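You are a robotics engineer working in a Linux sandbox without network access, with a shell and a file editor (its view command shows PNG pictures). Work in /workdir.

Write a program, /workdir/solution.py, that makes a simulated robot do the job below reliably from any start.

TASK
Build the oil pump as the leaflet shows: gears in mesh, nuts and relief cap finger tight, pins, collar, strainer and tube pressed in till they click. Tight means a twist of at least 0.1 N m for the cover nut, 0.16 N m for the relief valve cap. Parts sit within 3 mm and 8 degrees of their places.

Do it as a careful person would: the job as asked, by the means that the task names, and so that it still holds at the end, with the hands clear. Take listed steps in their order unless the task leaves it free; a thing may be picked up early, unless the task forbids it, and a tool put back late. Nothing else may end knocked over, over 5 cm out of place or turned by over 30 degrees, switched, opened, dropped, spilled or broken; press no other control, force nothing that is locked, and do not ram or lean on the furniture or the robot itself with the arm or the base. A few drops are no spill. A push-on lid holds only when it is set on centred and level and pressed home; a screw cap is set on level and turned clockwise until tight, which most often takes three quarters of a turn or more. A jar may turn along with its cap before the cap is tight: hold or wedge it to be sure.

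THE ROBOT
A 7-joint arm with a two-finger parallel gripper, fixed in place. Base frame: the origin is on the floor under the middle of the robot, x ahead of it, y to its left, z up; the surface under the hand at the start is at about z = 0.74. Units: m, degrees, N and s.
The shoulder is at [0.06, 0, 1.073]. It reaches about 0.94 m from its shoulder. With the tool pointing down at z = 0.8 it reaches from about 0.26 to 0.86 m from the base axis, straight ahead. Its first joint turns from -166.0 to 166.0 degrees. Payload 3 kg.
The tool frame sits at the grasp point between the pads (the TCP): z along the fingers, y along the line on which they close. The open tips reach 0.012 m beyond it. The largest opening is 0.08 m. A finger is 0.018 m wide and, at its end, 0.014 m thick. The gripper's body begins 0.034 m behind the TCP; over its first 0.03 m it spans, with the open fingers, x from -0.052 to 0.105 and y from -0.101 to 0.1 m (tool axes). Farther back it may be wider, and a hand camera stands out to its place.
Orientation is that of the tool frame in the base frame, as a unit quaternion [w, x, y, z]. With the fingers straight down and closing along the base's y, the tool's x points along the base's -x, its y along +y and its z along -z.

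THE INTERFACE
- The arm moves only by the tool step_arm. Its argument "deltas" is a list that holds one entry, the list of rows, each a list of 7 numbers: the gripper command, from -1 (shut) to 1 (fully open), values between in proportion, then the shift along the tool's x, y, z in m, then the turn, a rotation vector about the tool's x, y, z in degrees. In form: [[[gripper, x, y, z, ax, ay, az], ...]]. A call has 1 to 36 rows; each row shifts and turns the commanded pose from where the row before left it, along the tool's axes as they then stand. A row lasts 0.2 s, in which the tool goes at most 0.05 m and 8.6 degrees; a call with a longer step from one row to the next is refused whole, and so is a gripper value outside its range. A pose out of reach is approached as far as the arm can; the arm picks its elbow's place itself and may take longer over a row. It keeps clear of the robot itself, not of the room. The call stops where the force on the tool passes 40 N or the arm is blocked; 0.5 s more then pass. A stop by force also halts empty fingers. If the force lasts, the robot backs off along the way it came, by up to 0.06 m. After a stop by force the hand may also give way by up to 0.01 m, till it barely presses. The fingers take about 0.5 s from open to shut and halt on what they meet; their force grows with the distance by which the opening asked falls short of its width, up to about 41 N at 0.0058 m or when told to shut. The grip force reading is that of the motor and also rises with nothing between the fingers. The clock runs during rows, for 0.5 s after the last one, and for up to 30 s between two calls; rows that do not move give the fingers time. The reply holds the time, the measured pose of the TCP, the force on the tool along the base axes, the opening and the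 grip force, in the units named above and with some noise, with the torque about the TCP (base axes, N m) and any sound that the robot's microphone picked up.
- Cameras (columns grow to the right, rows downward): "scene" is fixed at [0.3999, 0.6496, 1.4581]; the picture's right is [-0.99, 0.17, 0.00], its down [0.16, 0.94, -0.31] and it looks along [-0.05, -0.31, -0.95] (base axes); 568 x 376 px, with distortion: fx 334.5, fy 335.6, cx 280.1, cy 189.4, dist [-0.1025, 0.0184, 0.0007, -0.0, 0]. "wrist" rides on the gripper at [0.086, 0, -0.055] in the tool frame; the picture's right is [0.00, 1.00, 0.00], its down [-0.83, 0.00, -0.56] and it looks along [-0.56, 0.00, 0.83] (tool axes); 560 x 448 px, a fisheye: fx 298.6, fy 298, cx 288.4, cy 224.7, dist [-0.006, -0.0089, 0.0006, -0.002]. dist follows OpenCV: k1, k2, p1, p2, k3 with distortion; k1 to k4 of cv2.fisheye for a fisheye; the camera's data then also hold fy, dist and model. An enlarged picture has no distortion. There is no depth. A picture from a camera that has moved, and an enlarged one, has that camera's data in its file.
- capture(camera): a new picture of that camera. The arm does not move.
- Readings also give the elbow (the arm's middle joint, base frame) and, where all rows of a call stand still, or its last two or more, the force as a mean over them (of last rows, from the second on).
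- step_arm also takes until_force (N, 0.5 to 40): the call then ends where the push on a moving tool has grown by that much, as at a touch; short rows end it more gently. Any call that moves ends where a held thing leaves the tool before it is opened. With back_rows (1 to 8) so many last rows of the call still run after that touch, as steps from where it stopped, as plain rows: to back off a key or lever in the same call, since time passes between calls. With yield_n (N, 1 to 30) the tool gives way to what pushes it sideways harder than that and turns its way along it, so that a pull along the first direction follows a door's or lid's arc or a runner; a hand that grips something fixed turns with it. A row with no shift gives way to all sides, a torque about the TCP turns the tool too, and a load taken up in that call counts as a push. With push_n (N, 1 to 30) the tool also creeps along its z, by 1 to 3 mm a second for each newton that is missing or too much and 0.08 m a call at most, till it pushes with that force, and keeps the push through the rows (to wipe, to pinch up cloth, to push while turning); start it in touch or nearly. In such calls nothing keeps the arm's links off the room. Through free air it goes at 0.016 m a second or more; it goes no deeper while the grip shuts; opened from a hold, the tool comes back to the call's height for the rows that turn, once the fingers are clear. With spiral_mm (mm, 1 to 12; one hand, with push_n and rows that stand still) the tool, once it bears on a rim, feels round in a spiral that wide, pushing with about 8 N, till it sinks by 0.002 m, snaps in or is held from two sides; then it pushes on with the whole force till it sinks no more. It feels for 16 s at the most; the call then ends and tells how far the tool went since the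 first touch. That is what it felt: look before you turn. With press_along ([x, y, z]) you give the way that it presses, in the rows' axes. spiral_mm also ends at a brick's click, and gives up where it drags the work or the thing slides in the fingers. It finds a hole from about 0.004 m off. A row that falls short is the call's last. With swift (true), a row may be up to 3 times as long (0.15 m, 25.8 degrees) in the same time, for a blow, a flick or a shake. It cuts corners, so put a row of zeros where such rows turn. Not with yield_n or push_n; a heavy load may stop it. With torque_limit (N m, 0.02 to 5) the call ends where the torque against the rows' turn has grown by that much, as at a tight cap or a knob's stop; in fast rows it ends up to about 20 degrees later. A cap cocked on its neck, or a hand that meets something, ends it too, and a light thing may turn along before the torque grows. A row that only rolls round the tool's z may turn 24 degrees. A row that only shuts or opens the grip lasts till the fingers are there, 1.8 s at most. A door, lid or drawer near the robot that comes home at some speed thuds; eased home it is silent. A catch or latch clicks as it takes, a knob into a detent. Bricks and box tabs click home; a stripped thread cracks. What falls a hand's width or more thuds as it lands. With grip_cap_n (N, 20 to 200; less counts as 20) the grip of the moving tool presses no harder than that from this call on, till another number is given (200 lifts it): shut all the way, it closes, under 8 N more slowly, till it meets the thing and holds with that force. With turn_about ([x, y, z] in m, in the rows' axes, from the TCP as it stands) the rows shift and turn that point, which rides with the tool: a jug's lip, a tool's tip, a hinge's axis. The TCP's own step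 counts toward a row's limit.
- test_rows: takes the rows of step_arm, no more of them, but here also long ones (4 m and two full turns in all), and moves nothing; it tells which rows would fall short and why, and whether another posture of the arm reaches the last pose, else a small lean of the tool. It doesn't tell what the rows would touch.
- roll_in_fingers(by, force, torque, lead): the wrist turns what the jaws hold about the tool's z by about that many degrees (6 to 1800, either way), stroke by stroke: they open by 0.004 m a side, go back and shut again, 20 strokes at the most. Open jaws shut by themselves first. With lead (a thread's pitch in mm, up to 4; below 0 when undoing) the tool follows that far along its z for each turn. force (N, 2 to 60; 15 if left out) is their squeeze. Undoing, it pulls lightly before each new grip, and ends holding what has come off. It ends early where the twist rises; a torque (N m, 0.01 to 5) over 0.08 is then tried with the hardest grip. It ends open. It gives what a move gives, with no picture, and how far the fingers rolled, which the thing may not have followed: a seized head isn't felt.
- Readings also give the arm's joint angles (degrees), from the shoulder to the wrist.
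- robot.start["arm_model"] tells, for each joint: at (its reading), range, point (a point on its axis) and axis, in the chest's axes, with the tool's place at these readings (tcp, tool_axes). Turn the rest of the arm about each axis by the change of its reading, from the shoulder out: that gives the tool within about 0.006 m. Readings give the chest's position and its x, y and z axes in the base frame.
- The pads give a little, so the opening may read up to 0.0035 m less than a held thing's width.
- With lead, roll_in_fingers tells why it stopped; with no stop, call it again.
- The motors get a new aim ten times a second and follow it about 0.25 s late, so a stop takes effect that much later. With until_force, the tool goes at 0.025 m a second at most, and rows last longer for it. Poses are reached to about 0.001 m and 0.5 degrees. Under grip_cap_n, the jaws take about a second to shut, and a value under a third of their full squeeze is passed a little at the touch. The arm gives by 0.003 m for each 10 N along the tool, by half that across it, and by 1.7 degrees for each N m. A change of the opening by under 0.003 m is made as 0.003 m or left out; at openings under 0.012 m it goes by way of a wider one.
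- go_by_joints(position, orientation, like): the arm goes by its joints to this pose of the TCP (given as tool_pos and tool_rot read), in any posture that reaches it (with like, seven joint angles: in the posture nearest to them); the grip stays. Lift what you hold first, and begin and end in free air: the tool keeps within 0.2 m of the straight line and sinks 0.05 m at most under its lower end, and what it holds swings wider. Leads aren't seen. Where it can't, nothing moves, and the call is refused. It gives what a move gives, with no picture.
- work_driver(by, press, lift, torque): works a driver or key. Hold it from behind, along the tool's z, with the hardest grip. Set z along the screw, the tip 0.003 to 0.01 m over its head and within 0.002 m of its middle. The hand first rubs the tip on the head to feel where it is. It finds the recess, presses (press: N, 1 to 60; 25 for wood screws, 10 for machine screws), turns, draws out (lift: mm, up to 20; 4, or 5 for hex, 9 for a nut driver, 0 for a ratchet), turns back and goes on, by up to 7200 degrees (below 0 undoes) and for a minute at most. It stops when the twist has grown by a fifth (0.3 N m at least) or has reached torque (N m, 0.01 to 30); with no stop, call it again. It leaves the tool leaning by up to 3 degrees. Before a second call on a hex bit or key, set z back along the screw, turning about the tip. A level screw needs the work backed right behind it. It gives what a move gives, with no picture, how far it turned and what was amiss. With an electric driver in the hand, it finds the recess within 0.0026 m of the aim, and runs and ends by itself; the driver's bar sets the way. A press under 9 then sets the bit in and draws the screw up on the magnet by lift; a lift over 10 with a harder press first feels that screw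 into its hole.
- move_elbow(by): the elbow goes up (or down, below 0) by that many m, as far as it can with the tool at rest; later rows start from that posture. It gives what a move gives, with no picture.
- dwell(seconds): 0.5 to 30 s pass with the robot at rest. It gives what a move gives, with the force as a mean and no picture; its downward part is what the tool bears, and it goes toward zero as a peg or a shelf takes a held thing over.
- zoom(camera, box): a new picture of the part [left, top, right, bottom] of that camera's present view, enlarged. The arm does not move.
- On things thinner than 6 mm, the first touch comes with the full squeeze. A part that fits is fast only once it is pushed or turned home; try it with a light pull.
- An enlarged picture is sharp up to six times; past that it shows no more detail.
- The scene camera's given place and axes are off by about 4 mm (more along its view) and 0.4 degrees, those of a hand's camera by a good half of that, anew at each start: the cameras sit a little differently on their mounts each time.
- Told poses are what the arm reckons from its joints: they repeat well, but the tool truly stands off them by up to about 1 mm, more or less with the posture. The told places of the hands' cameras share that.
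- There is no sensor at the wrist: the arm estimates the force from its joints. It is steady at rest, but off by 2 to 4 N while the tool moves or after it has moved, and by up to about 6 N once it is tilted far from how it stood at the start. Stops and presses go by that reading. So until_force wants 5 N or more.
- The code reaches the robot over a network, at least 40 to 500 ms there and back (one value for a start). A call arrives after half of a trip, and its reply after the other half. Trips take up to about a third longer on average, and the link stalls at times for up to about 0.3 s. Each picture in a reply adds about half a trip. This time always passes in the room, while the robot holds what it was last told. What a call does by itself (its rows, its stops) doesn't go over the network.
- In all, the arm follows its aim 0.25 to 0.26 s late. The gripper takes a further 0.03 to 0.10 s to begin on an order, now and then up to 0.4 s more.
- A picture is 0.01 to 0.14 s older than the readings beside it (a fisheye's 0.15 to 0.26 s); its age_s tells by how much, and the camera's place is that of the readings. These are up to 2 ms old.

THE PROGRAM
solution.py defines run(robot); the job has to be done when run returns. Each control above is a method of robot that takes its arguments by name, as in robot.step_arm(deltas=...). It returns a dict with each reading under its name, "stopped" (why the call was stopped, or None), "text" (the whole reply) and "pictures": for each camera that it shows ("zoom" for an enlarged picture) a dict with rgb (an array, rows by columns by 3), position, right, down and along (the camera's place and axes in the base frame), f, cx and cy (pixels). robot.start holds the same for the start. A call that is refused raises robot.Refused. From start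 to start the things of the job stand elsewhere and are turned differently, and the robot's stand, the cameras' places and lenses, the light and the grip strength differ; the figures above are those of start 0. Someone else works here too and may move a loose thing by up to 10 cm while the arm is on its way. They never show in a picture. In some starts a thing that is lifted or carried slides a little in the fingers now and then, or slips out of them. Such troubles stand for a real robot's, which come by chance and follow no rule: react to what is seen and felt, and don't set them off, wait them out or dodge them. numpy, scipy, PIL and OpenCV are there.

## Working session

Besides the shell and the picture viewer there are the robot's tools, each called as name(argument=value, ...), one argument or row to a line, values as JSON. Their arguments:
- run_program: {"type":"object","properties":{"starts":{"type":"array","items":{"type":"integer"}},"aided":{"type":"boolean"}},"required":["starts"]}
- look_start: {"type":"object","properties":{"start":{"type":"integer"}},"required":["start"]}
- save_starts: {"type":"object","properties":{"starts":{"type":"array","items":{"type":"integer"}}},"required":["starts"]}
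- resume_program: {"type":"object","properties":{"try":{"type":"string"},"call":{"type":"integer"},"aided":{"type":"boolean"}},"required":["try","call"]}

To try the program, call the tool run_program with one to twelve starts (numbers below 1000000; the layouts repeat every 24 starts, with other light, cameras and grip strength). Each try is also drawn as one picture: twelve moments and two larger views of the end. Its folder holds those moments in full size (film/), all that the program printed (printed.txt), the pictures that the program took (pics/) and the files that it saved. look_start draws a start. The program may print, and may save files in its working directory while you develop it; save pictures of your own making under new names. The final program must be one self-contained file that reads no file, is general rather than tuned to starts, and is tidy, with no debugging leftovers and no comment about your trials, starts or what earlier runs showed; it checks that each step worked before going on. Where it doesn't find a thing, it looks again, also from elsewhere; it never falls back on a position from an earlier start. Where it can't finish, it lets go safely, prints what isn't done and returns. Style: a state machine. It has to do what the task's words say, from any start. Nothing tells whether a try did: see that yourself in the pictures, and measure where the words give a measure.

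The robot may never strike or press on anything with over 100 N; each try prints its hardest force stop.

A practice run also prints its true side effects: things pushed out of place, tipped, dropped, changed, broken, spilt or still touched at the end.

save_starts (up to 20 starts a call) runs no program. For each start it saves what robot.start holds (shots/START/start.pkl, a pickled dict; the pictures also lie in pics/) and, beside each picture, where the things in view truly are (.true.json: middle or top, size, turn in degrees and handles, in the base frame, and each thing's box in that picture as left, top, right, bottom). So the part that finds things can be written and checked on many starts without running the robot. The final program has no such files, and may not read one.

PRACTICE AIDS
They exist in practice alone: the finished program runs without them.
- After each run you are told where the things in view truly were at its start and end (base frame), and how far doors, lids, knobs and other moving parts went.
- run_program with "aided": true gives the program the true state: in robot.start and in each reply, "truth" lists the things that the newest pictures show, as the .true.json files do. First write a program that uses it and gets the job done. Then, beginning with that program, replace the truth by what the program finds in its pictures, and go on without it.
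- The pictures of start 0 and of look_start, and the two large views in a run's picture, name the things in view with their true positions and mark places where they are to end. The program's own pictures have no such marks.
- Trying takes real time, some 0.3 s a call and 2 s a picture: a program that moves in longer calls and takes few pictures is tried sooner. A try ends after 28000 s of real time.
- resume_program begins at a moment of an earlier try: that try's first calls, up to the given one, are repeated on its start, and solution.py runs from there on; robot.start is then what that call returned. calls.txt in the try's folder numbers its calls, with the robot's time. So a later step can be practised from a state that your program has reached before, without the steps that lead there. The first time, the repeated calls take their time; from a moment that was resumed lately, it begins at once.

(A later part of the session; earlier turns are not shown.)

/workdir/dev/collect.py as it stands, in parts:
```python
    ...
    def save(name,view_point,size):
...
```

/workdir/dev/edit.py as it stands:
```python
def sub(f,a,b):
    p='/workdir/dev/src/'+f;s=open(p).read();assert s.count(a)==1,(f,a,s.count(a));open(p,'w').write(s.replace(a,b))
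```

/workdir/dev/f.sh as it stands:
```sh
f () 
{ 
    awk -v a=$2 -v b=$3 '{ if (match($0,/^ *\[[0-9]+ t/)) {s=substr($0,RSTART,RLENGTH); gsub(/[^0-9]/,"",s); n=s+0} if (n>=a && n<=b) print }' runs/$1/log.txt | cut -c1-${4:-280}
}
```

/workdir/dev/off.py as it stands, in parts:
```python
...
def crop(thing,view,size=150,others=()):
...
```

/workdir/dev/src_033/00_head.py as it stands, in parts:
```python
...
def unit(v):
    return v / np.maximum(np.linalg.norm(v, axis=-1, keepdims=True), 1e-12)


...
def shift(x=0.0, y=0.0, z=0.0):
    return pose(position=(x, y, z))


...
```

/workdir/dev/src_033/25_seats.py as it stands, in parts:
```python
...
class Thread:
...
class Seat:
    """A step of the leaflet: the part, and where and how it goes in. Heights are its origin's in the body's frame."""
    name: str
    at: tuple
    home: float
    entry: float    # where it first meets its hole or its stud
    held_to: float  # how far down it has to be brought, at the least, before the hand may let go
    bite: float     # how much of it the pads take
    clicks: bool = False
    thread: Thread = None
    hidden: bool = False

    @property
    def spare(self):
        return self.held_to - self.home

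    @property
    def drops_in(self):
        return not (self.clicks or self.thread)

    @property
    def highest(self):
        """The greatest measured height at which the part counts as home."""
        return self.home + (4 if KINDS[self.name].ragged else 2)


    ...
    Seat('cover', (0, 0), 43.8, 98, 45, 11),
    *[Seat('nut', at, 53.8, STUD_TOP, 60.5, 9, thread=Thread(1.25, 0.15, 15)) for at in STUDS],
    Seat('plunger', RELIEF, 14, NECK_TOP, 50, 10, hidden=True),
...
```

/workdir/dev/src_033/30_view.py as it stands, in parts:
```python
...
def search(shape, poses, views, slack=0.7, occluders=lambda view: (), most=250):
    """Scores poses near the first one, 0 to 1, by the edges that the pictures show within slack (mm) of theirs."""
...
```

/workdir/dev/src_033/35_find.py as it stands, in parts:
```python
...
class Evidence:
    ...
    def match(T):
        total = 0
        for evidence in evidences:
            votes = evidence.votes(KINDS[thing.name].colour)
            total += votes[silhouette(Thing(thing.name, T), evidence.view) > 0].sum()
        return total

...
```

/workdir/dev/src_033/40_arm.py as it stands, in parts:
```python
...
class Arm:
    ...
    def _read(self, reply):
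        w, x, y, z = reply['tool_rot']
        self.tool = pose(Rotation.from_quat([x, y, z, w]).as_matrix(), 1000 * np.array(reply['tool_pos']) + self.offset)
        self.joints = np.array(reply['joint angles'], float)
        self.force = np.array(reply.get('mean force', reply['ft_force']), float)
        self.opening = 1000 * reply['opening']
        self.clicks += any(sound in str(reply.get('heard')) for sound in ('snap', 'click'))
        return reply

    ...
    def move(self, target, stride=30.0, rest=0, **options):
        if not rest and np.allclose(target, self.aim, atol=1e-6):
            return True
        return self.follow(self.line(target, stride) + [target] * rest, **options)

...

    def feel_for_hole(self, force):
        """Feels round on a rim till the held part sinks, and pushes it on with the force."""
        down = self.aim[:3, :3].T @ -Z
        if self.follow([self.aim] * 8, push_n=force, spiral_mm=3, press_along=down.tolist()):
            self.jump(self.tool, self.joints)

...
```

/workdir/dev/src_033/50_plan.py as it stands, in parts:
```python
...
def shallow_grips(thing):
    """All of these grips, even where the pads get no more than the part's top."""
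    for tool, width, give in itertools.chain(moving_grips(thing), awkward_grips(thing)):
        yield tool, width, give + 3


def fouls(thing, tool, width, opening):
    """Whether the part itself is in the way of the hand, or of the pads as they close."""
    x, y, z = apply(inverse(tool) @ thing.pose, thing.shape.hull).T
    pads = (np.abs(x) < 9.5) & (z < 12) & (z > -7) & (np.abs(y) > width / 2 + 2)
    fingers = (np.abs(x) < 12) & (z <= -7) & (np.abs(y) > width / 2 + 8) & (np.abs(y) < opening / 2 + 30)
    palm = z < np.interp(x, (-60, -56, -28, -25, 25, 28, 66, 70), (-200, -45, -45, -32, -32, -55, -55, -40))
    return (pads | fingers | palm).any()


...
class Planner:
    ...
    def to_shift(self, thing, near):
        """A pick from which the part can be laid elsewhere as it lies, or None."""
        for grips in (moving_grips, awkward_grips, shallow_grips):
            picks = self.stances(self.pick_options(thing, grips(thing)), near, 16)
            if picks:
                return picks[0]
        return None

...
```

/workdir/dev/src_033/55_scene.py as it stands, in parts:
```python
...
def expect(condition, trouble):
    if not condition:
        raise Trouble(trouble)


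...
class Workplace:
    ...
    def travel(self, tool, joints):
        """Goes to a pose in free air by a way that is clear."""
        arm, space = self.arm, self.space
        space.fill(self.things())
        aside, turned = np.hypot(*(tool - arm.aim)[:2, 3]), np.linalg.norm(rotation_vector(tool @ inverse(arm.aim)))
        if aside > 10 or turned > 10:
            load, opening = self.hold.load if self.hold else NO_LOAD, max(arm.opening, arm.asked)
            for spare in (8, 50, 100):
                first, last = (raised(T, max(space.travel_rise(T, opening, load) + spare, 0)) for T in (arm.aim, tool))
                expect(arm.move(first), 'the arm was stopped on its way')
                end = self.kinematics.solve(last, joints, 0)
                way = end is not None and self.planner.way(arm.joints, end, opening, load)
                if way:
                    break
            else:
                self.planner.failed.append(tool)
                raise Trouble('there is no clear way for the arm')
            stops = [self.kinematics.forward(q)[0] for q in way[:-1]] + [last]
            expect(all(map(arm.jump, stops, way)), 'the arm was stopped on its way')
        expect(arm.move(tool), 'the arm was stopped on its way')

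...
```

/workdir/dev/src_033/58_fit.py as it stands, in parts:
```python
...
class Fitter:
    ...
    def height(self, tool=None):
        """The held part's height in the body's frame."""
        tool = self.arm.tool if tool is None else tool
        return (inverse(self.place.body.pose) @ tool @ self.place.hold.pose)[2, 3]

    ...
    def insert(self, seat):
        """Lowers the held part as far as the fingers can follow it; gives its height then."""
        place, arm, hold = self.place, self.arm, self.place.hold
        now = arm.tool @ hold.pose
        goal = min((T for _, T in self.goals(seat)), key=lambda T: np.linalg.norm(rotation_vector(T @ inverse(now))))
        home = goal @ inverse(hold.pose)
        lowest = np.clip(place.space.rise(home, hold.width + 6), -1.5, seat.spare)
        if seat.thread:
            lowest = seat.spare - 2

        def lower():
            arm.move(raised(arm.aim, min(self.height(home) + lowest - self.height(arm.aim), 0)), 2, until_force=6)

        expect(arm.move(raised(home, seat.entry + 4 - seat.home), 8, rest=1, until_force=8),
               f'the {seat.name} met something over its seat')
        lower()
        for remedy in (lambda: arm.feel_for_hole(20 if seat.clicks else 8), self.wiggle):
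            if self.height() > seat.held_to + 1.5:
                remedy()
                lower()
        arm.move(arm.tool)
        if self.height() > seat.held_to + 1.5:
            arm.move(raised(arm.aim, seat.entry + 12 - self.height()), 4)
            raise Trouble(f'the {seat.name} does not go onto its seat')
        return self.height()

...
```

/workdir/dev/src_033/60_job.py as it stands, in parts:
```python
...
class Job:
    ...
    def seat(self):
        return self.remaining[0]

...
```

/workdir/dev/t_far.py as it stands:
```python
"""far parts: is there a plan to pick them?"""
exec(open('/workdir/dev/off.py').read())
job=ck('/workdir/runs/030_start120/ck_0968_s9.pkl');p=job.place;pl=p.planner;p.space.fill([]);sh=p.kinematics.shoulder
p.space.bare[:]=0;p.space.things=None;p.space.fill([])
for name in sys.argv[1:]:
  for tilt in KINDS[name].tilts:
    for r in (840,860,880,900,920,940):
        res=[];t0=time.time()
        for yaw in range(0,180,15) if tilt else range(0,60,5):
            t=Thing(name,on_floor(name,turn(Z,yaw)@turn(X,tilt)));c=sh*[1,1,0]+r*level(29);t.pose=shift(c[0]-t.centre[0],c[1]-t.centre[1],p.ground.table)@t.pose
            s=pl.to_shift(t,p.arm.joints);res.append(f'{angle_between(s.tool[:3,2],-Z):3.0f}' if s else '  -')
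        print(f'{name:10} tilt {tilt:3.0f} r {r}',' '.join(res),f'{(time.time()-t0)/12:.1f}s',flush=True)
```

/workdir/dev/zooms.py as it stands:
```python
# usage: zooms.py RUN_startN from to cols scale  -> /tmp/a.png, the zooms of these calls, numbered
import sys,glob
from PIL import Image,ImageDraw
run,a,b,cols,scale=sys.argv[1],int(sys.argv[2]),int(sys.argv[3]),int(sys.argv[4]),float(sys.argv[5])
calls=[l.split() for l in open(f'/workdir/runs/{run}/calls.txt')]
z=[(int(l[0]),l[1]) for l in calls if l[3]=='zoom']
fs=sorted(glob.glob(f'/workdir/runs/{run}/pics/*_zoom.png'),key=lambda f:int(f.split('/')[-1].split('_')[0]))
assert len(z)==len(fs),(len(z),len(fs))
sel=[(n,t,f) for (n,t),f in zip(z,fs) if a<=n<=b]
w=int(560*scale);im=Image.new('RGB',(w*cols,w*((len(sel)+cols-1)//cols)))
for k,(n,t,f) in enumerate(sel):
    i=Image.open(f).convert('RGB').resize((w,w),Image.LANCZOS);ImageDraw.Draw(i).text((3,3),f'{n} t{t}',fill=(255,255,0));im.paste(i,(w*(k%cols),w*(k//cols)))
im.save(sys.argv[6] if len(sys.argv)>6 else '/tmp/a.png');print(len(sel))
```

```bash
cd /workdir; python3 dev/zooms.py 033_start18 425 500 5 0.55 /tmp/a.png; python3 dev/zooms.py 033_start19 602 690 6 0.48 /tmp/b.png; sed -n '445,490p' runs/033_start18/calls.txt | tr '\n' ';'; echo; sed -n '612,636p' runs/033_start19/calls.txt | tr '\n' ';'; . dev/f.sh; f 029_start107 640 700 250
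```

```text
12
19
445 1031.2 s go_by_joints;446 1032.3 s dwell;447 1032.4 s zoom;448 1034.7 s go_by_joints;449 1035.7 s dwell;450 1035.8 s zoom;451 1038.7 s go_by_joints;452 1039.8 s dwell;453 1039.9 s zoom;454 1041.5 s step_arm;455 1042.9 s step_arm;456 1044.7 s step_arm;457 1045.7 s step_arm;458 1046.7 s step_arm;459 1047.8 s dwell;460 1047.9 s zoom;461 1049.1 s step_arm;462 1051.9 s go_by_joints;463 1053.0 s dwell;464 1053.2 s zoom;465 1054.6 s go_by_joints;466 1055.4 s step_arm;467 1056.5 s dwell;468 1056.5 s zoom;469 1057.7 s step_arm;470 1058.9 s step_arm;471 1061.0 s step_arm;472 1066.0 s step_arm;473 1067.2 s step_arm;474 1071.6 s step_arm;475 1072.9 s step_arm;476 1074.5 s step_arm;477 1075.6 s dwell;478 1077.0 s step_arm;479 1078.0 s step_arm;480 1079.1 s dwell;481 1079.2 s zoom;482 1080.6 s go_by_joints;483 1081.4 s step_arm;484 1082.5 s dwell;485 1082.5 s zoom;486 1083.7 s step_arm;487 1084.8 s step_arm;488 1087.0 s step_arm;489 1088.0 s step_arm;490 1088.8 s step_arm;
612 987.4 s step_arm;613 988.4 s step_arm;614 989.5 s step_arm;615 990.7 s dwell;616 990.9 s zoom;617 992.1 s step_arm;618 994.4 s go_by_joints;619 995.5 s dwell;620 995.7 s zoom;621 997.3 s step_arm;622 998.4 s dwell;623 998.6 s zoom;624 999.8 s step_arm;625 1001.1 s step_arm;626 1003.2 s step_arm;627 1007.9 s step_arm;628 1009.2 s step_arm;629 1013.7 s step_arm;630 1015.0 s step_arm;631 1016.7 s step_arm;632 1017.9 s dwell;633 1018.9 s step_arm;634 1020.2 s step_arm;635 1021.1 s step_arm;636 1022.6 s go_by_joints;[643 t1360] step 9 grasp -> ALIGN cpu 0.4 
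 body True [ 0.44 -0.2   0.  ] -0.02 support 0.77
 inspect nut support 0.8459791150659095 moved [0.62 0.01 1.  ] turned [-0.12  0.02 -0.01] centre in tool [0.33 0.1  9.75] world [501.13 612.67 831.12] lean 0.0 truth [501. 613. 827.] yaw -134.0 tilt 0 {'foot_top_z': [0.821, 0.833]}
[651 t1370] step 9 align -> INSERT cpu 0.8 
   [653 t1374.0] step_arm 8 {'until_force': 6} p [501.6 612.8 820.8] F [ 0.7 -2.6  3. ] M [ 0.27 -0.12 -0.12] w 12.5 g 30 stopped in row 8: the force on the tool changed by as much as was asked; the commanded pos 
   [654 t1379.0] step_arm 8 {'push_n': 8, 'spiral_mm': 3, 'press_along': [0.00035016843101531837, 0.00280735033551138, 0.9999959980750739]} p [501.5 612.7 820.7] F [-0.4 -3.9 10.3] M [ 0.39 -0.1  -0.12] w 12.5 g 30 stopped in row 8: it sank and bears
   [655 t1380.3] step_arm 2 {'until_force': 6} p [501.5 612.7 820.7] F [ 1.5 -2.8  2.7] M [ 0.39 -0.1  -0.13] w 12.5 g 30 stopped in row 2: the force on the tool changed by as much as was asked; the commanded pos 
[659 t1388] insert TROUBLE the nut does not go onto its seat
[661 t1391] step 9 recover -> ALIGN cpu 0.0 
 body True [-0.19 -0.08  0.  ] 0.01 support 0.75
 inspect nut support 0.8415702170223287 moved [0.26 0.03 2.49] turned [-0.02  1.03  0.04] centre in tool [ 0.58  0.14 12.25] world [500.43 613.49 829.92] lean 0.6 truth [500. 614. 826.] yaw -134.0 tilt 1 {'foot_top_z': [0.82, 0.832]}
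[668 t1398] step 9 align -> INSERT cpu 0.7 
   [670 t1401.5] step_arm 8 {'until_force': 6} p [501.6 613.5 829.3] F [ 0.1 -2.6  2.5] M [ 0.16 -0.25  0.05] w 12.1 g 30 stopped in row 6: the force on the tool changed by as much as was asked; the commanded pos 
   [671 t1404.3] step_arm 8 {'push_n': 8, 'spiral_mm': 3, 'press_along': [0.02033467485702182, 0.003177292946409657, 0.9997881804702395]} p [501.6 612.7 823.3] F [-1.  -5.1  7.9] M [ 0.31 -0.12 -0.14] w 12.1 g 30 stopped in row 8: it sank and bears a
   [672 t1405.7] step_arm 2 {'until_force': 6} p [501.6 612.7 823.3] F [-0.2 -3.   2.7] M [ 0.31 -0.1  -0.14] w 12.1 g 30 stopped in row 2: the force on the tool changed by as much as was asked; the commanded pos 
   [676 t1413.6] step_arm 5 {} p [501.4 612.4 841.6] F [ 0.  -1.6  1.4] M [ 0.08 -0.26 -0.04] w 0.0 g 21 stopped in row 5: the held thing left the tool; the commanded pose is now the measured one 
[676 t1414] insert TROUBLE the nut does not go onto its seat
[678 t1416] step 9 recover -> SEARCH cpu 0.0 
```

View /tmp/a.png

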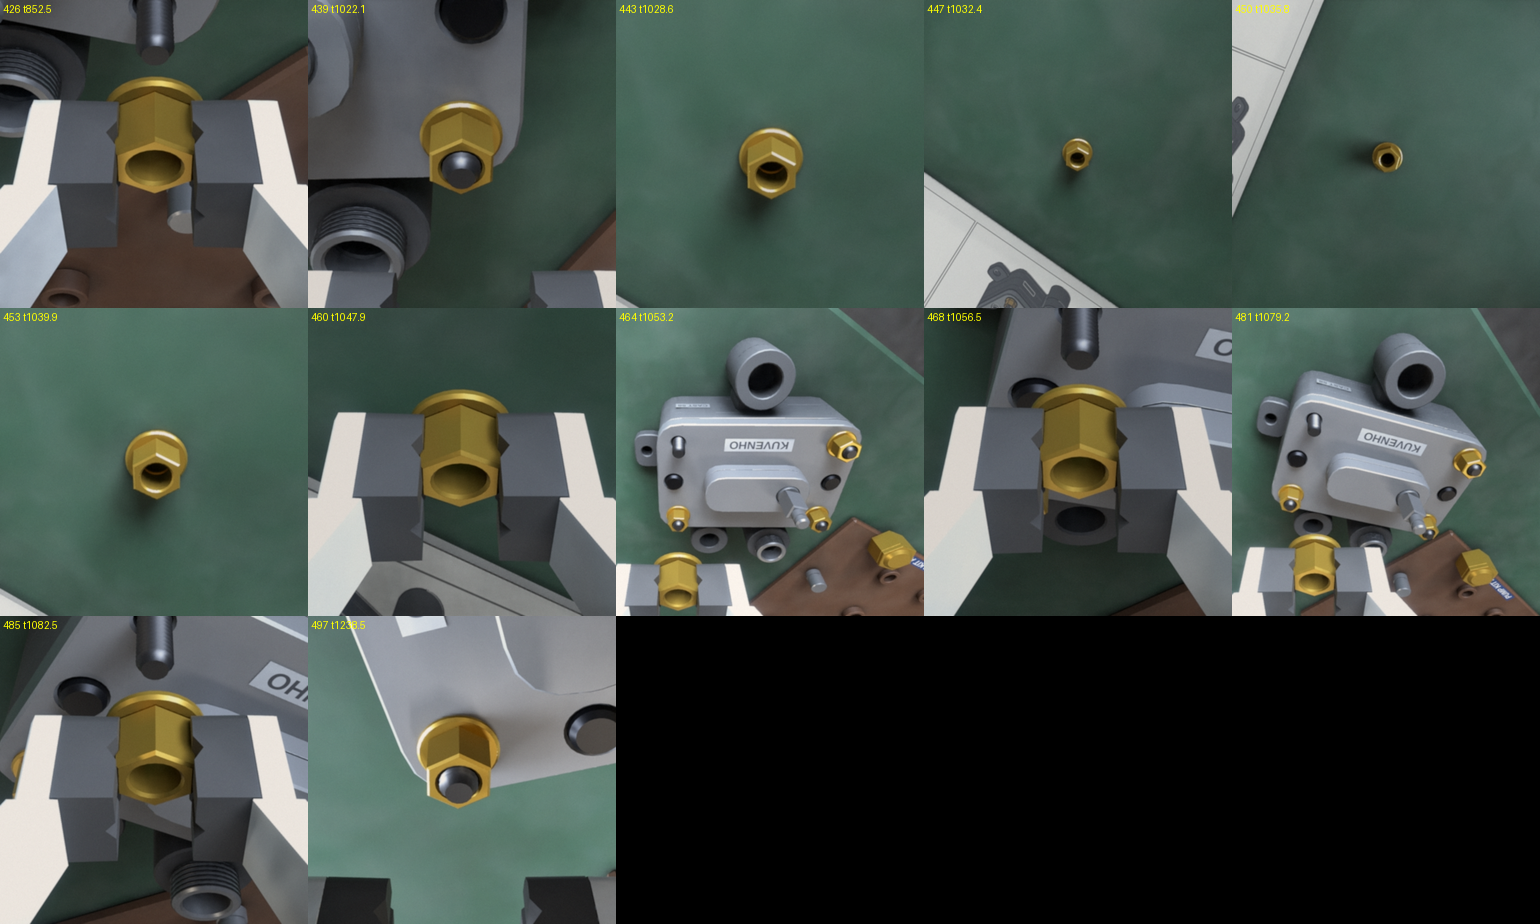

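View /tmp/b.png

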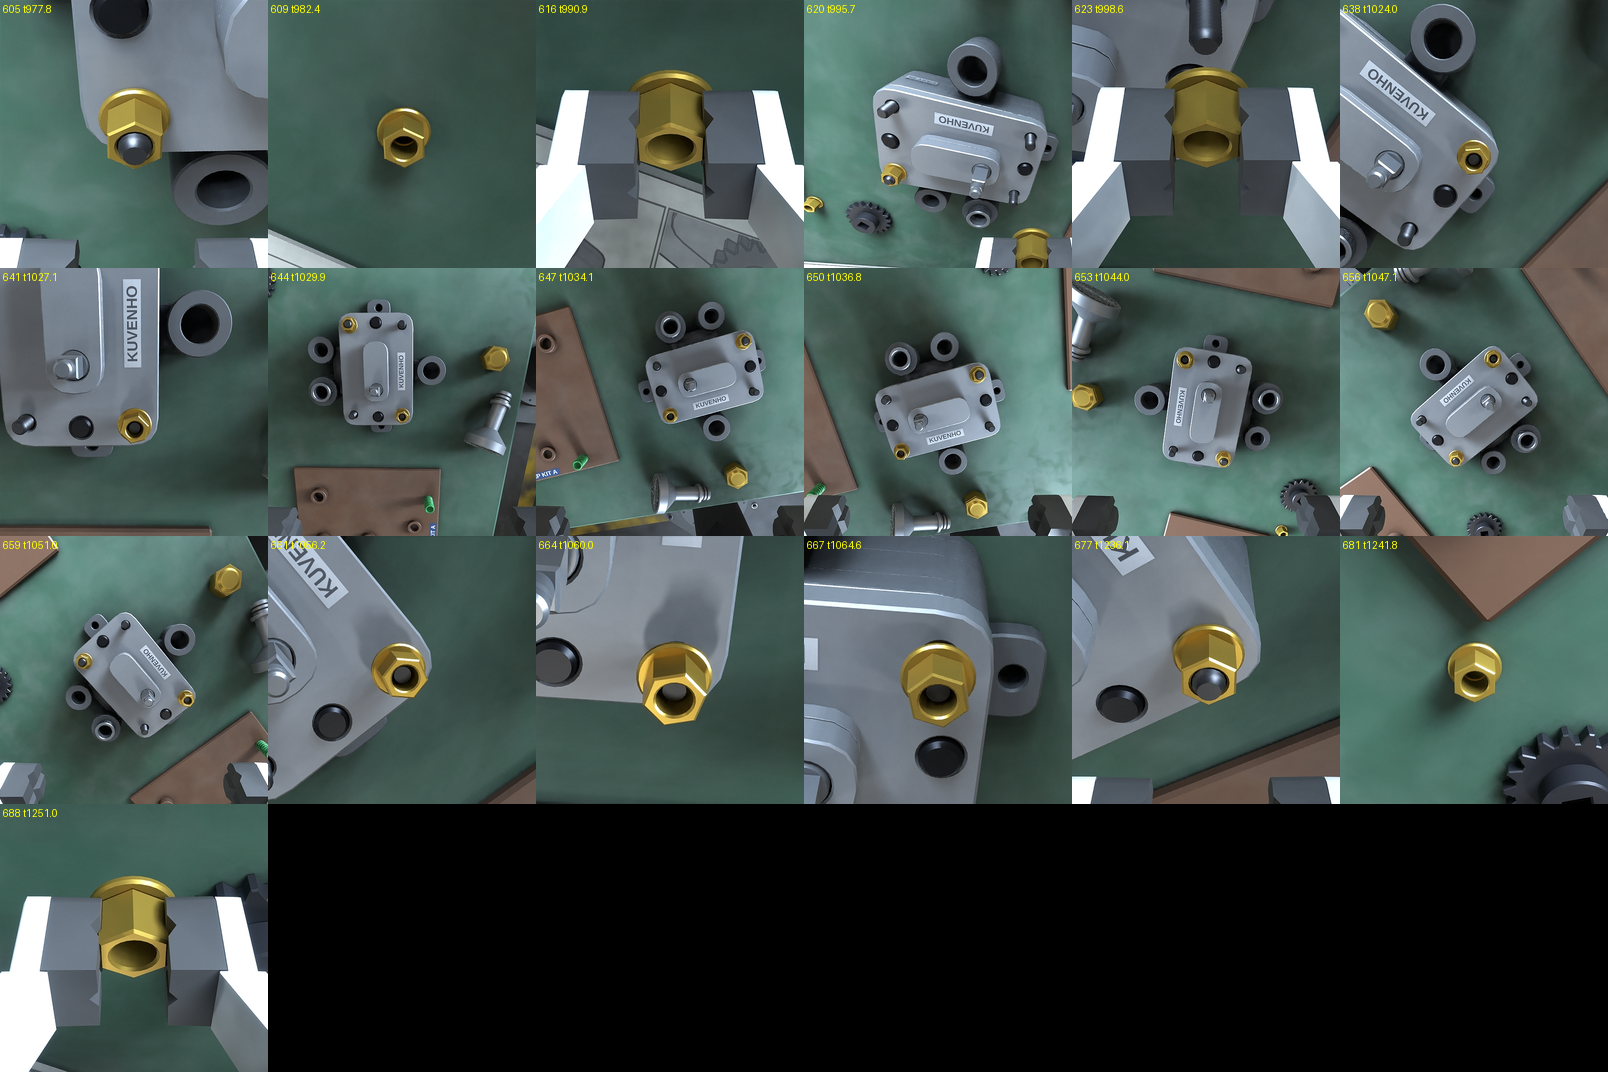

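```bash
cd /workdir; grep -n "STUD_TOP\|NECK_TOP\|^FACE\|FACE," dev/src/20_models.py | head; python3 - <<'EOF'
import re,glob,collections,numpy as np
H=collections.defaultdict(list)
for f in sorted(glob.glob('runs/02[589]_*/log.txt')):
    L=open(f).read().split('\n')
    for i,l in enumerate(L):
        m=re.match(r' inserted (.*) to ([\d.]+)',l)
        if m:
            j=i-1;blk=[]
            while j>0 and 'align -> INSERT' not in L[j]: blk.append(L[j]);j-=1
            blk=blk[::-1];z=[float(re.search(r'p \[\s*\S+\s+\S+\s+([\d.]+)',b).group(1)) for b in blk if ' p [' in b]
            sp=any('spiral' in b for b in blk)
            H[m.group(1)].append((float(m.group(2)),sp,round(z[0]-z[-1],1) if z else None))
for k,v in H.items():
    h=np.array([a for a,_,_ in v]);print(k,len(v),'final',np.percentile(h,[0,10,50,90,100]).round(1),'spirals',sum(s for _,s,_ in v),'sank by',sorted(d for _,s,d in v if s)[:40])
EOF
```

```text
6:FACE, FLOOR, STUD_TOP, NECK_TOP = 43.2, 18.0, 69.0, 57.0
30:             block(-5, 5, -17.5, 17.5, FLOOR, FACE, hole=True),
31:             *[bore(5.9, 30, FACE, at) for at in DOWELS],
32:             *[bore(24.3, FLOOR, FACE, at) for at in (IDLER, DRIVE)],
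35:             rod(18.05, 0, 47.1, RELIEF), rod(11.8, 47.1, NECK_TOP, RELIEF), bore(7.9, 12, NECK_TOP, RELIEF),
36:             rod(16.05, 0, FACE, OUTLET), bore(8.0, 26, FACE, OUTLET),
pin 39 final [32.  32.4 33.7 34.3 39.2] spirals 37 sank by [3.0, 5.8, 6.1, 6.4, 6.5, 6.7, 6.7, 6.8, 6.8, 6.8, 6.9, 7.0, 7.0, 7.1, 7.2, 7.5, 7.5, 7.5, 7.6, 7.6, 7.7, 7.7, 7.7, 7.8, 7.9, 8.1, 8.1, 8.3, 8.3, 8.4, 8.5, 8.6, 8.8, 9.1, 9.1, 9.6, 11.1]
spindle 19 final [4.1 7.  7.4 7.7 7.8] spirals 1 sank by [12.1]
idler gear 19 final [27.8 27.8 28.3 29.3 30.6] spirals 1 sank by [25.6]
drive gear 19 final [8.  8.3 8.5 8.9 9.7] spirals 1 sank by [8.1]
cover 19 final [43.6 43.7 44.1 44.3 44.4] spirals 6 sank by [9.3, 9.4, 9.6, 9.8, 19.1, 41.2]
nut 75 final [58.9 61.1 61.5 61.9 62. ] spirals 6 sank by [0.1, 0.1, 0.2, 5.3, 7.7, 7.7]
plunger 19 final [41.  45.6 46.3 47.1 47.6] spirals 3 sank by [7.5, 8.0, 9.3]
spring 19 final [38.4 38.8 40.2 42.2 45.5] spirals 1 sank by [17.1]
cap 19 final [52.8 52.9 53.2 53.8 53.9] spirals 1 sank by [4.9]
sprocket 19 final [70.7 70.8 71.  71.2 71.7] spirals 0 sank by []
collar 19 final [88.7 89.1 89.4 89.7 89.8] spirals 1 sank by [7.5]
tube 19 final [28.  28.2 29.4 29.7 29.8] spirals 3 sank by [12.9, 13.3, 13.3]
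strainer 19 final [26.9 29.2 29.7 30.  30.3] spirals 1 sank by [14.3]
```

```bash
cd /workdir; python3 dev/zooms.py 033_start13 92 116 6 0.42 /tmp/a1.png; python3 dev/zooms.py 033_start13 1003 1032 6 0.42 /tmp/a2.png;  python3 dev/zooms.py 033_start14 708 734 6 0.42 /tmp/a3.png; python3 dev/zooms.py 033_start19 215 240 6 0.42 /tmp/a4.png; python3 dev/zooms.py 033_start19 292 312 6 0.42 /tmp/a5.png;python3 dev/zooms.py 033_start19 520 546 6 0.42 /tmp/a6.png; python3 dev/zooms.py 033_start19 975 996 6 0.42 /tmp/a7.png; python3 - <<'EOF'
from PIL import Image
ims=[Image.open(f'/tmp/a{k}.png').crop((0,0,1410,235)) for k in range(1,8)]
o=Image.new('RGB',(1410,235*7))
for k,i in enumerate(ims): o.paste(i,(0,235*k))
o.resize((1128,1316)).save('/tmp/a.png')
EOF
```

```text
4
7
5
5
5
5
4
```

View /tmp/a.png

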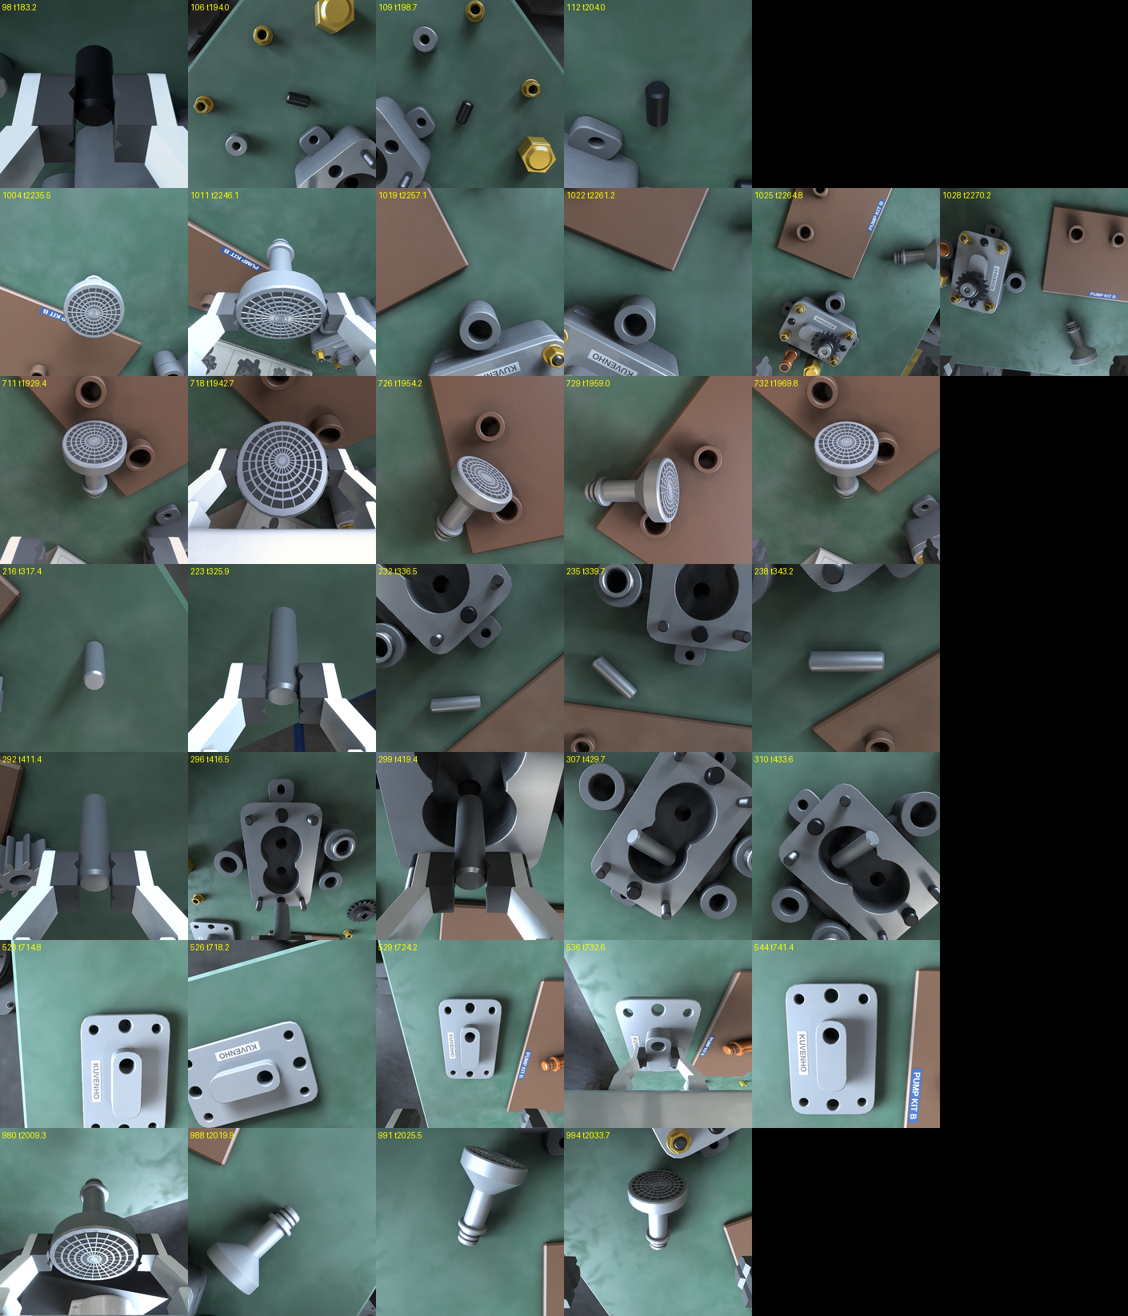

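```bash
cd /workdir; python3 - <<'EOF'
import sys;sys.path.insert(0,'/workdir/dev')
from edit import sub
sub('50_plan.py','''def fouls(thing, tool, width, opening):''','''def stretched_grips(thing):
    """The well tilted ones of these grips, drawn back so that the pads' far corners take a part at the end of reach."""
    for tool, width, give in shallow_grips(thing):
        ahead = unit(np.cross(tool[:3, 1], Z))
        slope = ahead @ tool[:3, 2]
        if abs(slope) > 0.5:
            for back in (3.5, 7):
                yield shift(*-back * np.sign(slope) * ahead) @ tool, width, give - 3


def fouls(thing, tool, width, opening):''')
sub('50_plan.py','(moving_grips, awkward_grips, shallow_grips):','(moving_grips, awkward_grips, shallow_grips, stretched_grips):')
sub('25_seats.py','''    hidden: bool = False
''','''    hidden: bool = False
    slack: float = 1.5  # by how much its reckoned height may miss held_to
''')
sub('25_seats.py',"thread=Thread(1.25, 0.15, 15)) for","thread=Thread(1.25, 0.15, 15), slack=3.5) for")
sub('58_fit.py','''            if self.height() > seat.held_to + 1.5:
                remedy()''','''            if self.height() > seat.held_to + seat.slack:
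                remedy()''')
sub('58_fit.py','''        if self.height() > seat.held_to + 1.5:
            arm.move''','''        if self.height() > seat.held_to + seat.slack:
            arm.move''')
sub('55_scene.py',"expect(arm.move(first), 'the arm was stopped on its way')","arm.expect_arrival(arm.move(first))")
sub('55_scene.py',"expect(all(map(arm.jump, stops, way)), 'the arm was stopped on its way')","arm.expect_arrival(all(map(arm.jump, stops, way)))")
sub('55_scene.py',"expect(arm.move(tool), 'the arm was stopped on its way')","arm.expect_arrival(arm.move(tool))")
sub('40_arm.py',"""        self.opening = 1000 * reply['opening']
""","""        self.opening, self.stopped = 1000 * reply['opening'], reply.get('stopped')
""")
sub('40_arm.py','''    def feel_for_hole(self, force):''','''    def expect_arrival(self, arrived):
        expect(arrived, f'the arm did not get there ({self.stopped})')

    def feel_for_hole(self, force):''')
EOF
grep -n "def expect" -B6 -A4 dev/src/*.py | head -40; awk 'length>120' dev/src/*.py; sed -i 's/for r in (840,860,880,900,920,940)/for r in (876,882,886,890,894,898,905)/' dev/t_far.py; cd /tmp; python3 /workdir/dev/t_far.py nut pin collar plunger spring cap 'idler gear' sprocket
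```

```text
dev/src/40_arm.py-144-            middle = (self.joints + joints) / 2
dev/src/40_arm.py-145-            return (self.jump(self.kinematics.forward(middle)[0], middle, splits - 1)
dev/src/40_arm.py-146-                    and self.jump(target, joints, splits - 1))
dev/src/40_arm.py-147-        self.aim = self.tool if reply['stopped'] else target
dev/src/40_arm.py-148-        return not reply['stopped']
dev/src/40_arm.py-149-
dev/src/40_arm.py:150:    def expect_arrival(self, arrived):
dev/src/40_arm.py-151-        expect(arrived, f'the arm did not get there ({self.stopped})')
dev/src/40_arm.py-152-
dev/src/40_arm.py-153-    def feel_for_hole(self, force):
dev/src/40_arm.py-154-        """Feels round on a rim till the held part sinks, and pushes it on with the force."""
--
dev/src/55_scene.py-3-# ---------------------------------------------------------------- moving about and looking
dev/src/55_scene.py-4-
dev/src/55_scene.py-5-class Trouble(Exception):
dev/src/55_scene.py-6-    """A step did not go as planned."""
dev/src/55_scene.py-7-
dev/src/55_scene.py-8-
dev/src/55_scene.py:9:def expect(condition, trouble):
dev/src/55_scene.py-10-    if not condition:
dev/src/55_scene.py-11-        raise Trouble(trouble)
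dev/src/55_scene.py-12-
dev/src/55_scene.py-13-
nut        tilt   0 r 876  31  31  31  44  32  44  44  44  44  44  44  31 0.0s
nut        tilt   0 r 882  44  44  44  45  32  45  45  44  44  44  44  44 0.1s
nut        tilt   0 r 886  44  44  45  35   -   -  45  45  44  44  44  44 0.1s
nut        tilt   0 r 890  44  44  44   -   -   -   -  44  44  44  44  44 0.1s
nut        tilt   0 r 894  44  44   -   -   -   -   -   -   -  44  44  44 0.1s
nut        tilt   0 r 898   -   -   -   -   -   -   -   -   -   -   -   - 0.1s
nut        tilt   0 r 905   -   -   -   -   -   -   -   -   -   -   -   - 0.1s
nut        tilt 100 r 876  44  31  31  32  44  44  44  31  31  31  44  45 0.1s
nut        tilt 100 r 882  44  44  44  32  44  44  44  44  44  44  44  45 0.1s
nut        tilt 100 r 886  44  44  44  45  45  44  44  44  44  44  44   - 0.1s
nut        tilt 100 r 890  45  44  44  45   -  44  44  44  44  44  44   - 0.2s
nut        tilt 100 r 894  45  45  44  45   -   -  44  44  44  44  44   - 0.2s
nut        tilt 100 r 898   -  44  44   -   -   -   -  45  45   -   -   - 0.2s
nut        tilt 100 r 905   -   -   -   -   -   -   -   -   -   -   -   - 0.2s
nut        tilt 180 r 876  31  31  31  31  31  31  31  31  31  31  31  31 0.1s
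nut        tilt 180 r 882  44  44  44  44  44  44  44  44  44  44  44  44 0.1s
nut        tilt 180 r 886  44  44  44  44  44  44  44  44  44  44  44  44 0.1s
nut        tilt 180 r 890  44  44  44  44  44  44  44  44  44  44  44  44 0.7s
nut        tilt 180 r 894  44  44  44  44  44  44  44  44  44  44  44  44 0.5s
nut        tilt 180 r 898   -   -   -   -   -   -   -   -   -   -   -   - 0.4s
nut        tilt 180 r 905   -   -   -   -   -   -   -   -   -   -   -   - 0.4s
pin        tilt   0 r 876  31  31  31  31  31  31  31  31  31  31  31  31 0.1s
pin        tilt   0 r 882  44  44  44  44  44  44  44  44  44  44  44  44 0.1s
pin        tilt   0 r 886  44  44  44  44  44  44  44  44  44  44  44  44 0.1s
pin        tilt   0 r 890  44  45  44  44  45  44  44  45  44  44  45  44 0.1s
pin        tilt   0 r 894  44  44  44  44  44  44  44  44  44  44  44  44 0.6s
pin        tilt   0 r 898   -   -   -   -  46  46   -   -   -   -   -  46 0.5s
pin        tilt   0 r 905   -   -   -   -   -   -   -   -   -   -   -   - 0.3s
pin        tilt  90 r 876  44  31  31  31  44  44  44  31  31  31  44  44 0.1s
pin        tilt  90 r 882  44  44  44  44  44  44  44  44  31  44  31  44 0.1s
pin        tilt  90 r 886  44  44  44  44  44  44  44  44  44  44  44  44 0.1s
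pin        tilt  90 r 890  44  44  44  44  44  44  44  44  44  44  44  44 0.1s
pin        tilt  90 r 894  44  45  45  44  44  44  44  44  44  44  44  44 0.2s
pin        tilt  90 r 898  44  44  44  44   -   -  44  44  44  44  44   - 0.2s
pin        tilt  90 r 905   -   -   -   -   -   -   -   -   -   -   -   - 0.2s
collar     tilt   0 r 876  44  44  44  44  44  44  44  44  44  44  44  44 0.1s
collar     tilt   0 r 882  44  44  44  44  44  44  44  44  44  44  44  44 0.1s
collar     tilt   0 r 886  44  44  44  44  44  44  44  44  44  44  44  44 0.1s
collar     tilt   0 r 890  45  45  45  44  44  44  45  45  44  45  45  44 0.4s
collar     tilt   0 r 894  44  44  44  44  44  44  44  44  44  44  44  44 0.4s
collar     tilt   0 r 898   -   -   -   -   -   -   -   -   -   -   -   - 0.3s
collar     tilt   0 r 905   -   -   -   -   -   -   -   -   -   -   -   - 0.3s
collar     tilt  90 r 876  44  31  31  31  44  44  44  44  31  31  44  44 0.1s
collar     tilt  90 r 882  44  44  44  44  44  44  44  44  44  44  44  44 0.1s
collar     tilt  90 r 886  44  44  44  44  44  44  44  44  44  44  44  44 0.1s
collar     tilt  90 r 890  44  44  44  44  44  44  44  45  44  44  44  44 0.2s
collar     tilt  90 r 894  44  45  45  44  44   -  44  44  44  44  44  44 0.3s
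collar     tilt  90 r 898  44  44  44  44   -   -   -  45  45   -   -   - 0.3s
collar     tilt  90 r 905   -   -   -   -   -   -   -   -   -   -   -   - 0.2s
plunger    tilt   0 r 876  31  31  31  31  31  31  31  31  31  31  31  31 0.1s
plunger    tilt   0 r 882  44  44  44  44  44  44  44  44  44  44  44  44 0.1s
plunger    tilt   0 r 886  44  44  44  44  44  44  44  44  44  44  44  44 0.1s
plunger    tilt   0 r 890  44  45  44  44  45  44  44  45  44  44  45  44 0.1s
plunger    tilt   0 r 894  44  44  44  44  44  44  44  44  44  44  44  44 0.6s
plunger    tilt   0 r 898  46  46  46  46  46  46  46  46  46   -   -   - 0.4s
plunger    tilt   0 r 905   -   -   -   -   -   -   -   -   -   -   -   - 0.3s
plunger    tilt  90 r 876  44  31  31  31  44  44  44  31  31  31  44  44 0.1s
plunger    tilt  90 r 882  44  44  44  44  44  44  44  44  31  44  44  44 0.1s
plunger    tilt  90 r 886  44  44  44  44  44  44  44  44  44  44  44  44 0.1s
plunger    tilt  90 r 890  44  44  44  44  44  44  44  44  44  44  44  44 0.1s
plunger    tilt  90 r 894  44  45  45  44  44  44  44  44  44  44  44  44 0.2s
plunger    tilt  90 r 898  44  44  44  44   -   -  44  44  44  44  44   - 0.2s
plunger    tilt  90 r 905   -   -   -   -   -   -   -   -   -   -   -   - 0.2s
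plunger    tilt 180 r 876  31  31  31  31  31  31  31  31  31  31  31  31 0.1s
plunger    tilt 180 r 882  44  44  44  44  44  44  44  44  44  44  44  44 0.1s
plunger    tilt 180 r 886  44  44  44  44  44  44  44  44  44  44  44  44 0.1s
plunger    tilt 180 r 890  44  44  44  44  44  44  44  44  44  44  44  44 0.1s
plunger    tilt 180 r 894  44  44  44  44  44  44  44  44  44  44  44  44 0.6s
plunger    tilt 180 r 898   -   -   -   -  46   -   -   -   -  46   -   - 0.4s
plunger    tilt 180 r 905   -   -   -   -   -   -   -   -   -   -   -   - 0.3s
spring     tilt   0 r 876  31  31  31  31  31  31  31  31  31  31  31  31 0.1s
spring     tilt   0 r 882  44  44  44  44  44  44  44  44  44  44  44  44 0.1s
spring     tilt   0 r 886  44  44  44  44  44  44  44  44  44  44  44  44 0.1s
spring     tilt   0 r 890  44  44  44  44  44  44  44  44  44  44  44  44 0.1s
spring     tilt   0 r 894  44  44  44  44  44  44  44  44  44  44  44  44 0.8s
spring     tilt   0 r 898  44  44  44  44  44  44  44  44  44  44  44  44 0.5s
spring     tilt   0 r 905   -   -   -   -   -   -   -   -   -   -   -   - 0.3s
spring     tilt  90 r 876  44  31  31  31  44  31  44  31  31  31  44  44 0.1s
spring     tilt  90 r 882  44  44  44  44  44  44  44  31  31  31  44  44 0.1s
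spring     tilt  90 r 886  44  44  44  44  44  44  44  44  31  44  44  44 0.1s
spring     tilt  90 r 890  44  44  44  44  44  44  44  44  44  44  44  44 0.1s
spring     tilt  90 r 894  44  45  45  44  44  44  44  44  44  44  44  44 0.2s
spring     tilt  90 r 898  44  44  44  44   -  44  44  44  44  44  44   - 0.2s
spring     tilt  90 r 905   -   -   -   -   -   -   -  44  44  44   -   - 0.2s
cap        tilt   0 r 876  31  31  31  44  32  44  44  44  44  44  31  31 0.0s
cap        tilt   0 r 882  44  44  44  45  32  45  44  44  44  44  44  44 0.1s
cap        tilt   0 r 886  44  44  45  32  45  45  45  45  44  44  44  44 0.1s
cap        tilt   0 r 890  44  45  45  45   -  45  45  44  44  44  45  45 0.2s
cap        tilt   0 r 894  44  44  45   -   -   -   -  45  44  44  44  44 0.1s
cap        tilt   0 r 898   -   -   -   -   -   -   -   -   -   -   -   - 0.1s
cap        tilt   0 r 905   -   -   -   -   -   -   -   -   -   -   -   - 0.1s
cap        tilt  90 r 876  44  31  31  31  44  44  44  31  31  31  44  44 0.1s
cap        tilt  90 r 882  44  44  31  31  44  44  44  44  31  44  44  44 0.1s
cap        tilt  90 r 886  44  44  44  44  44  44  44  44  44  44  44  44 0.1s
cap        tilt  90 r 890  44  44  44  44  44  44  44  44  44  44  44  44 0.1s
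cap        tilt  90 r 894  44  44  44  44  44  44  46  44  44  46  44  44 0.2s
cap        tilt  90 r 898  44  44  44  44  44   -  44  44  44  44  44  44 0.4s
cap        tilt  90 r 905   -   -   -   -   -   -   -   -   -   -   -   - 0.3s
cap        tilt 180 r 876  31  44  31  44  31  44  31  44  31  44  31  44 0.0s
cap        tilt 180 r 882  44  44  44  44  44  44  44  44  44  44  44  44 0.0s
cap        tilt 180 r 886  44  44  44  44  44  44  44  44  44  44  44  44 0.0s
cap        tilt 180 r 890  44  45  44  45  44  45  44  45  44  45  44  45 0.1s
cap        tilt 180 r 894  44  44  44  44  44  44  44  44  44  44  44  44 0.3s
cap        tilt 180 r 898   -  46  46   -   -  46  46   -   -  46   -   - 0.2s
cap        tilt 180 r 905   -   -   -   -   -   -   -   -   -   -   -   - 0.1s
idler gear tilt   0 r 876  31  31  44  44  31  31  31  31  31  44  44  31 0.0s
idler gear tilt   0 r 882  44  44  44  44  44  44  44  44  44  44  44  44 0.0s
idler gear tilt   0 r 886  44  44  44  44  44  44  44  44  44  44  44  44 0.0s
idler gear tilt   0 r 890  44  46  45  45  44  44  44  44  45  45  45  44 0.1s
idler gear tilt   0 r 894  44  45  44  44  44  44  44  44  45  44  44  44 0.4s
idler gear tilt   0 r 898  45  46   -  45  45  44  44  45  46  46  46  45 0.2s
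idler gear tilt   0 r 905   -   -   -   -   -   -   -   -   -   -   -   - 0.1s
idler gear tilt  90 r 876  44  31  31  31  44  44  44  31  31  31  44  31 0.1s
idler gear tilt  90 r 882  44  31  31  31  44  44  44  31  31  31  44  44 0.1s
idler gear tilt  90 r 886  44  44  31  44  31  44  44  44  31  44  31  44 0.1s
idler gear tilt  90 r 890  44  44  44  44  44  44  44  44  44  44  44  44 0.1s
idler gear tilt  90 r 894  44  44  44  44  44  44  44  44  44  44  44  44 0.1s
idler gear tilt  90 r 898  44  44  44  44  44  44  44  44  44  44  44  41 0.1s
idler gear tilt  90 r 905   -  44  44  44   -   -  44  44  44  44   -   - 0.3s
sprocket   tilt   0 r 876  31  31  31  31  31  31  31  31  31  31  31  31 0.1s
sprocket   tilt   0 r 882  44  44  44  44  44  44  44  44  44  44  44  44 0.1s
sprocket   tilt   0 r 886  44  44  44  44  44  44  44  44  44  44  44  44 0.1s
sprocket   tilt   0 r 890  44  45  44  44  45  44  44  45  44  44  45  44 0.2s
sprocket   tilt   0 r 894  44  44  44  44  44  44  44  44  44  44  44  44 0.8s
sprocket   tilt   0 r 898   -   -   -   -   -   -   -   -   -   -   -   - 0.6s
sprocket   tilt   0 r 905   -   -   -   -   -   -   -   -   -   -   -   - 0.5s
sprocket   tilt 180 r 876  31  31  31  31  31  31  31  31  31  31  31  31 0.2s
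sprocket   tilt 180 r 882  44  44  44  44  44  44  44  44  44  44  44  44 0.1s
sprocket   tilt 180 r 886  44  44  44  44  44  44  44  44  44  44  44  44 0.1s
sprocket   tilt 180 r 890  45  45  45  45  45  45  45  45  45  45  45  45 0.4s
sprocket   tilt 180 r 894  44  44  44  44  44  44  44  44  44  44  44  44 1.2s
sprocket   tilt 180 r 898   -   -   -   -   -   -   -   -   -   -   -   - 0.9s
sprocket   tilt 180 r 905   -   -   -   -   -   -   -   -   -   -   -   - 0.8s
```

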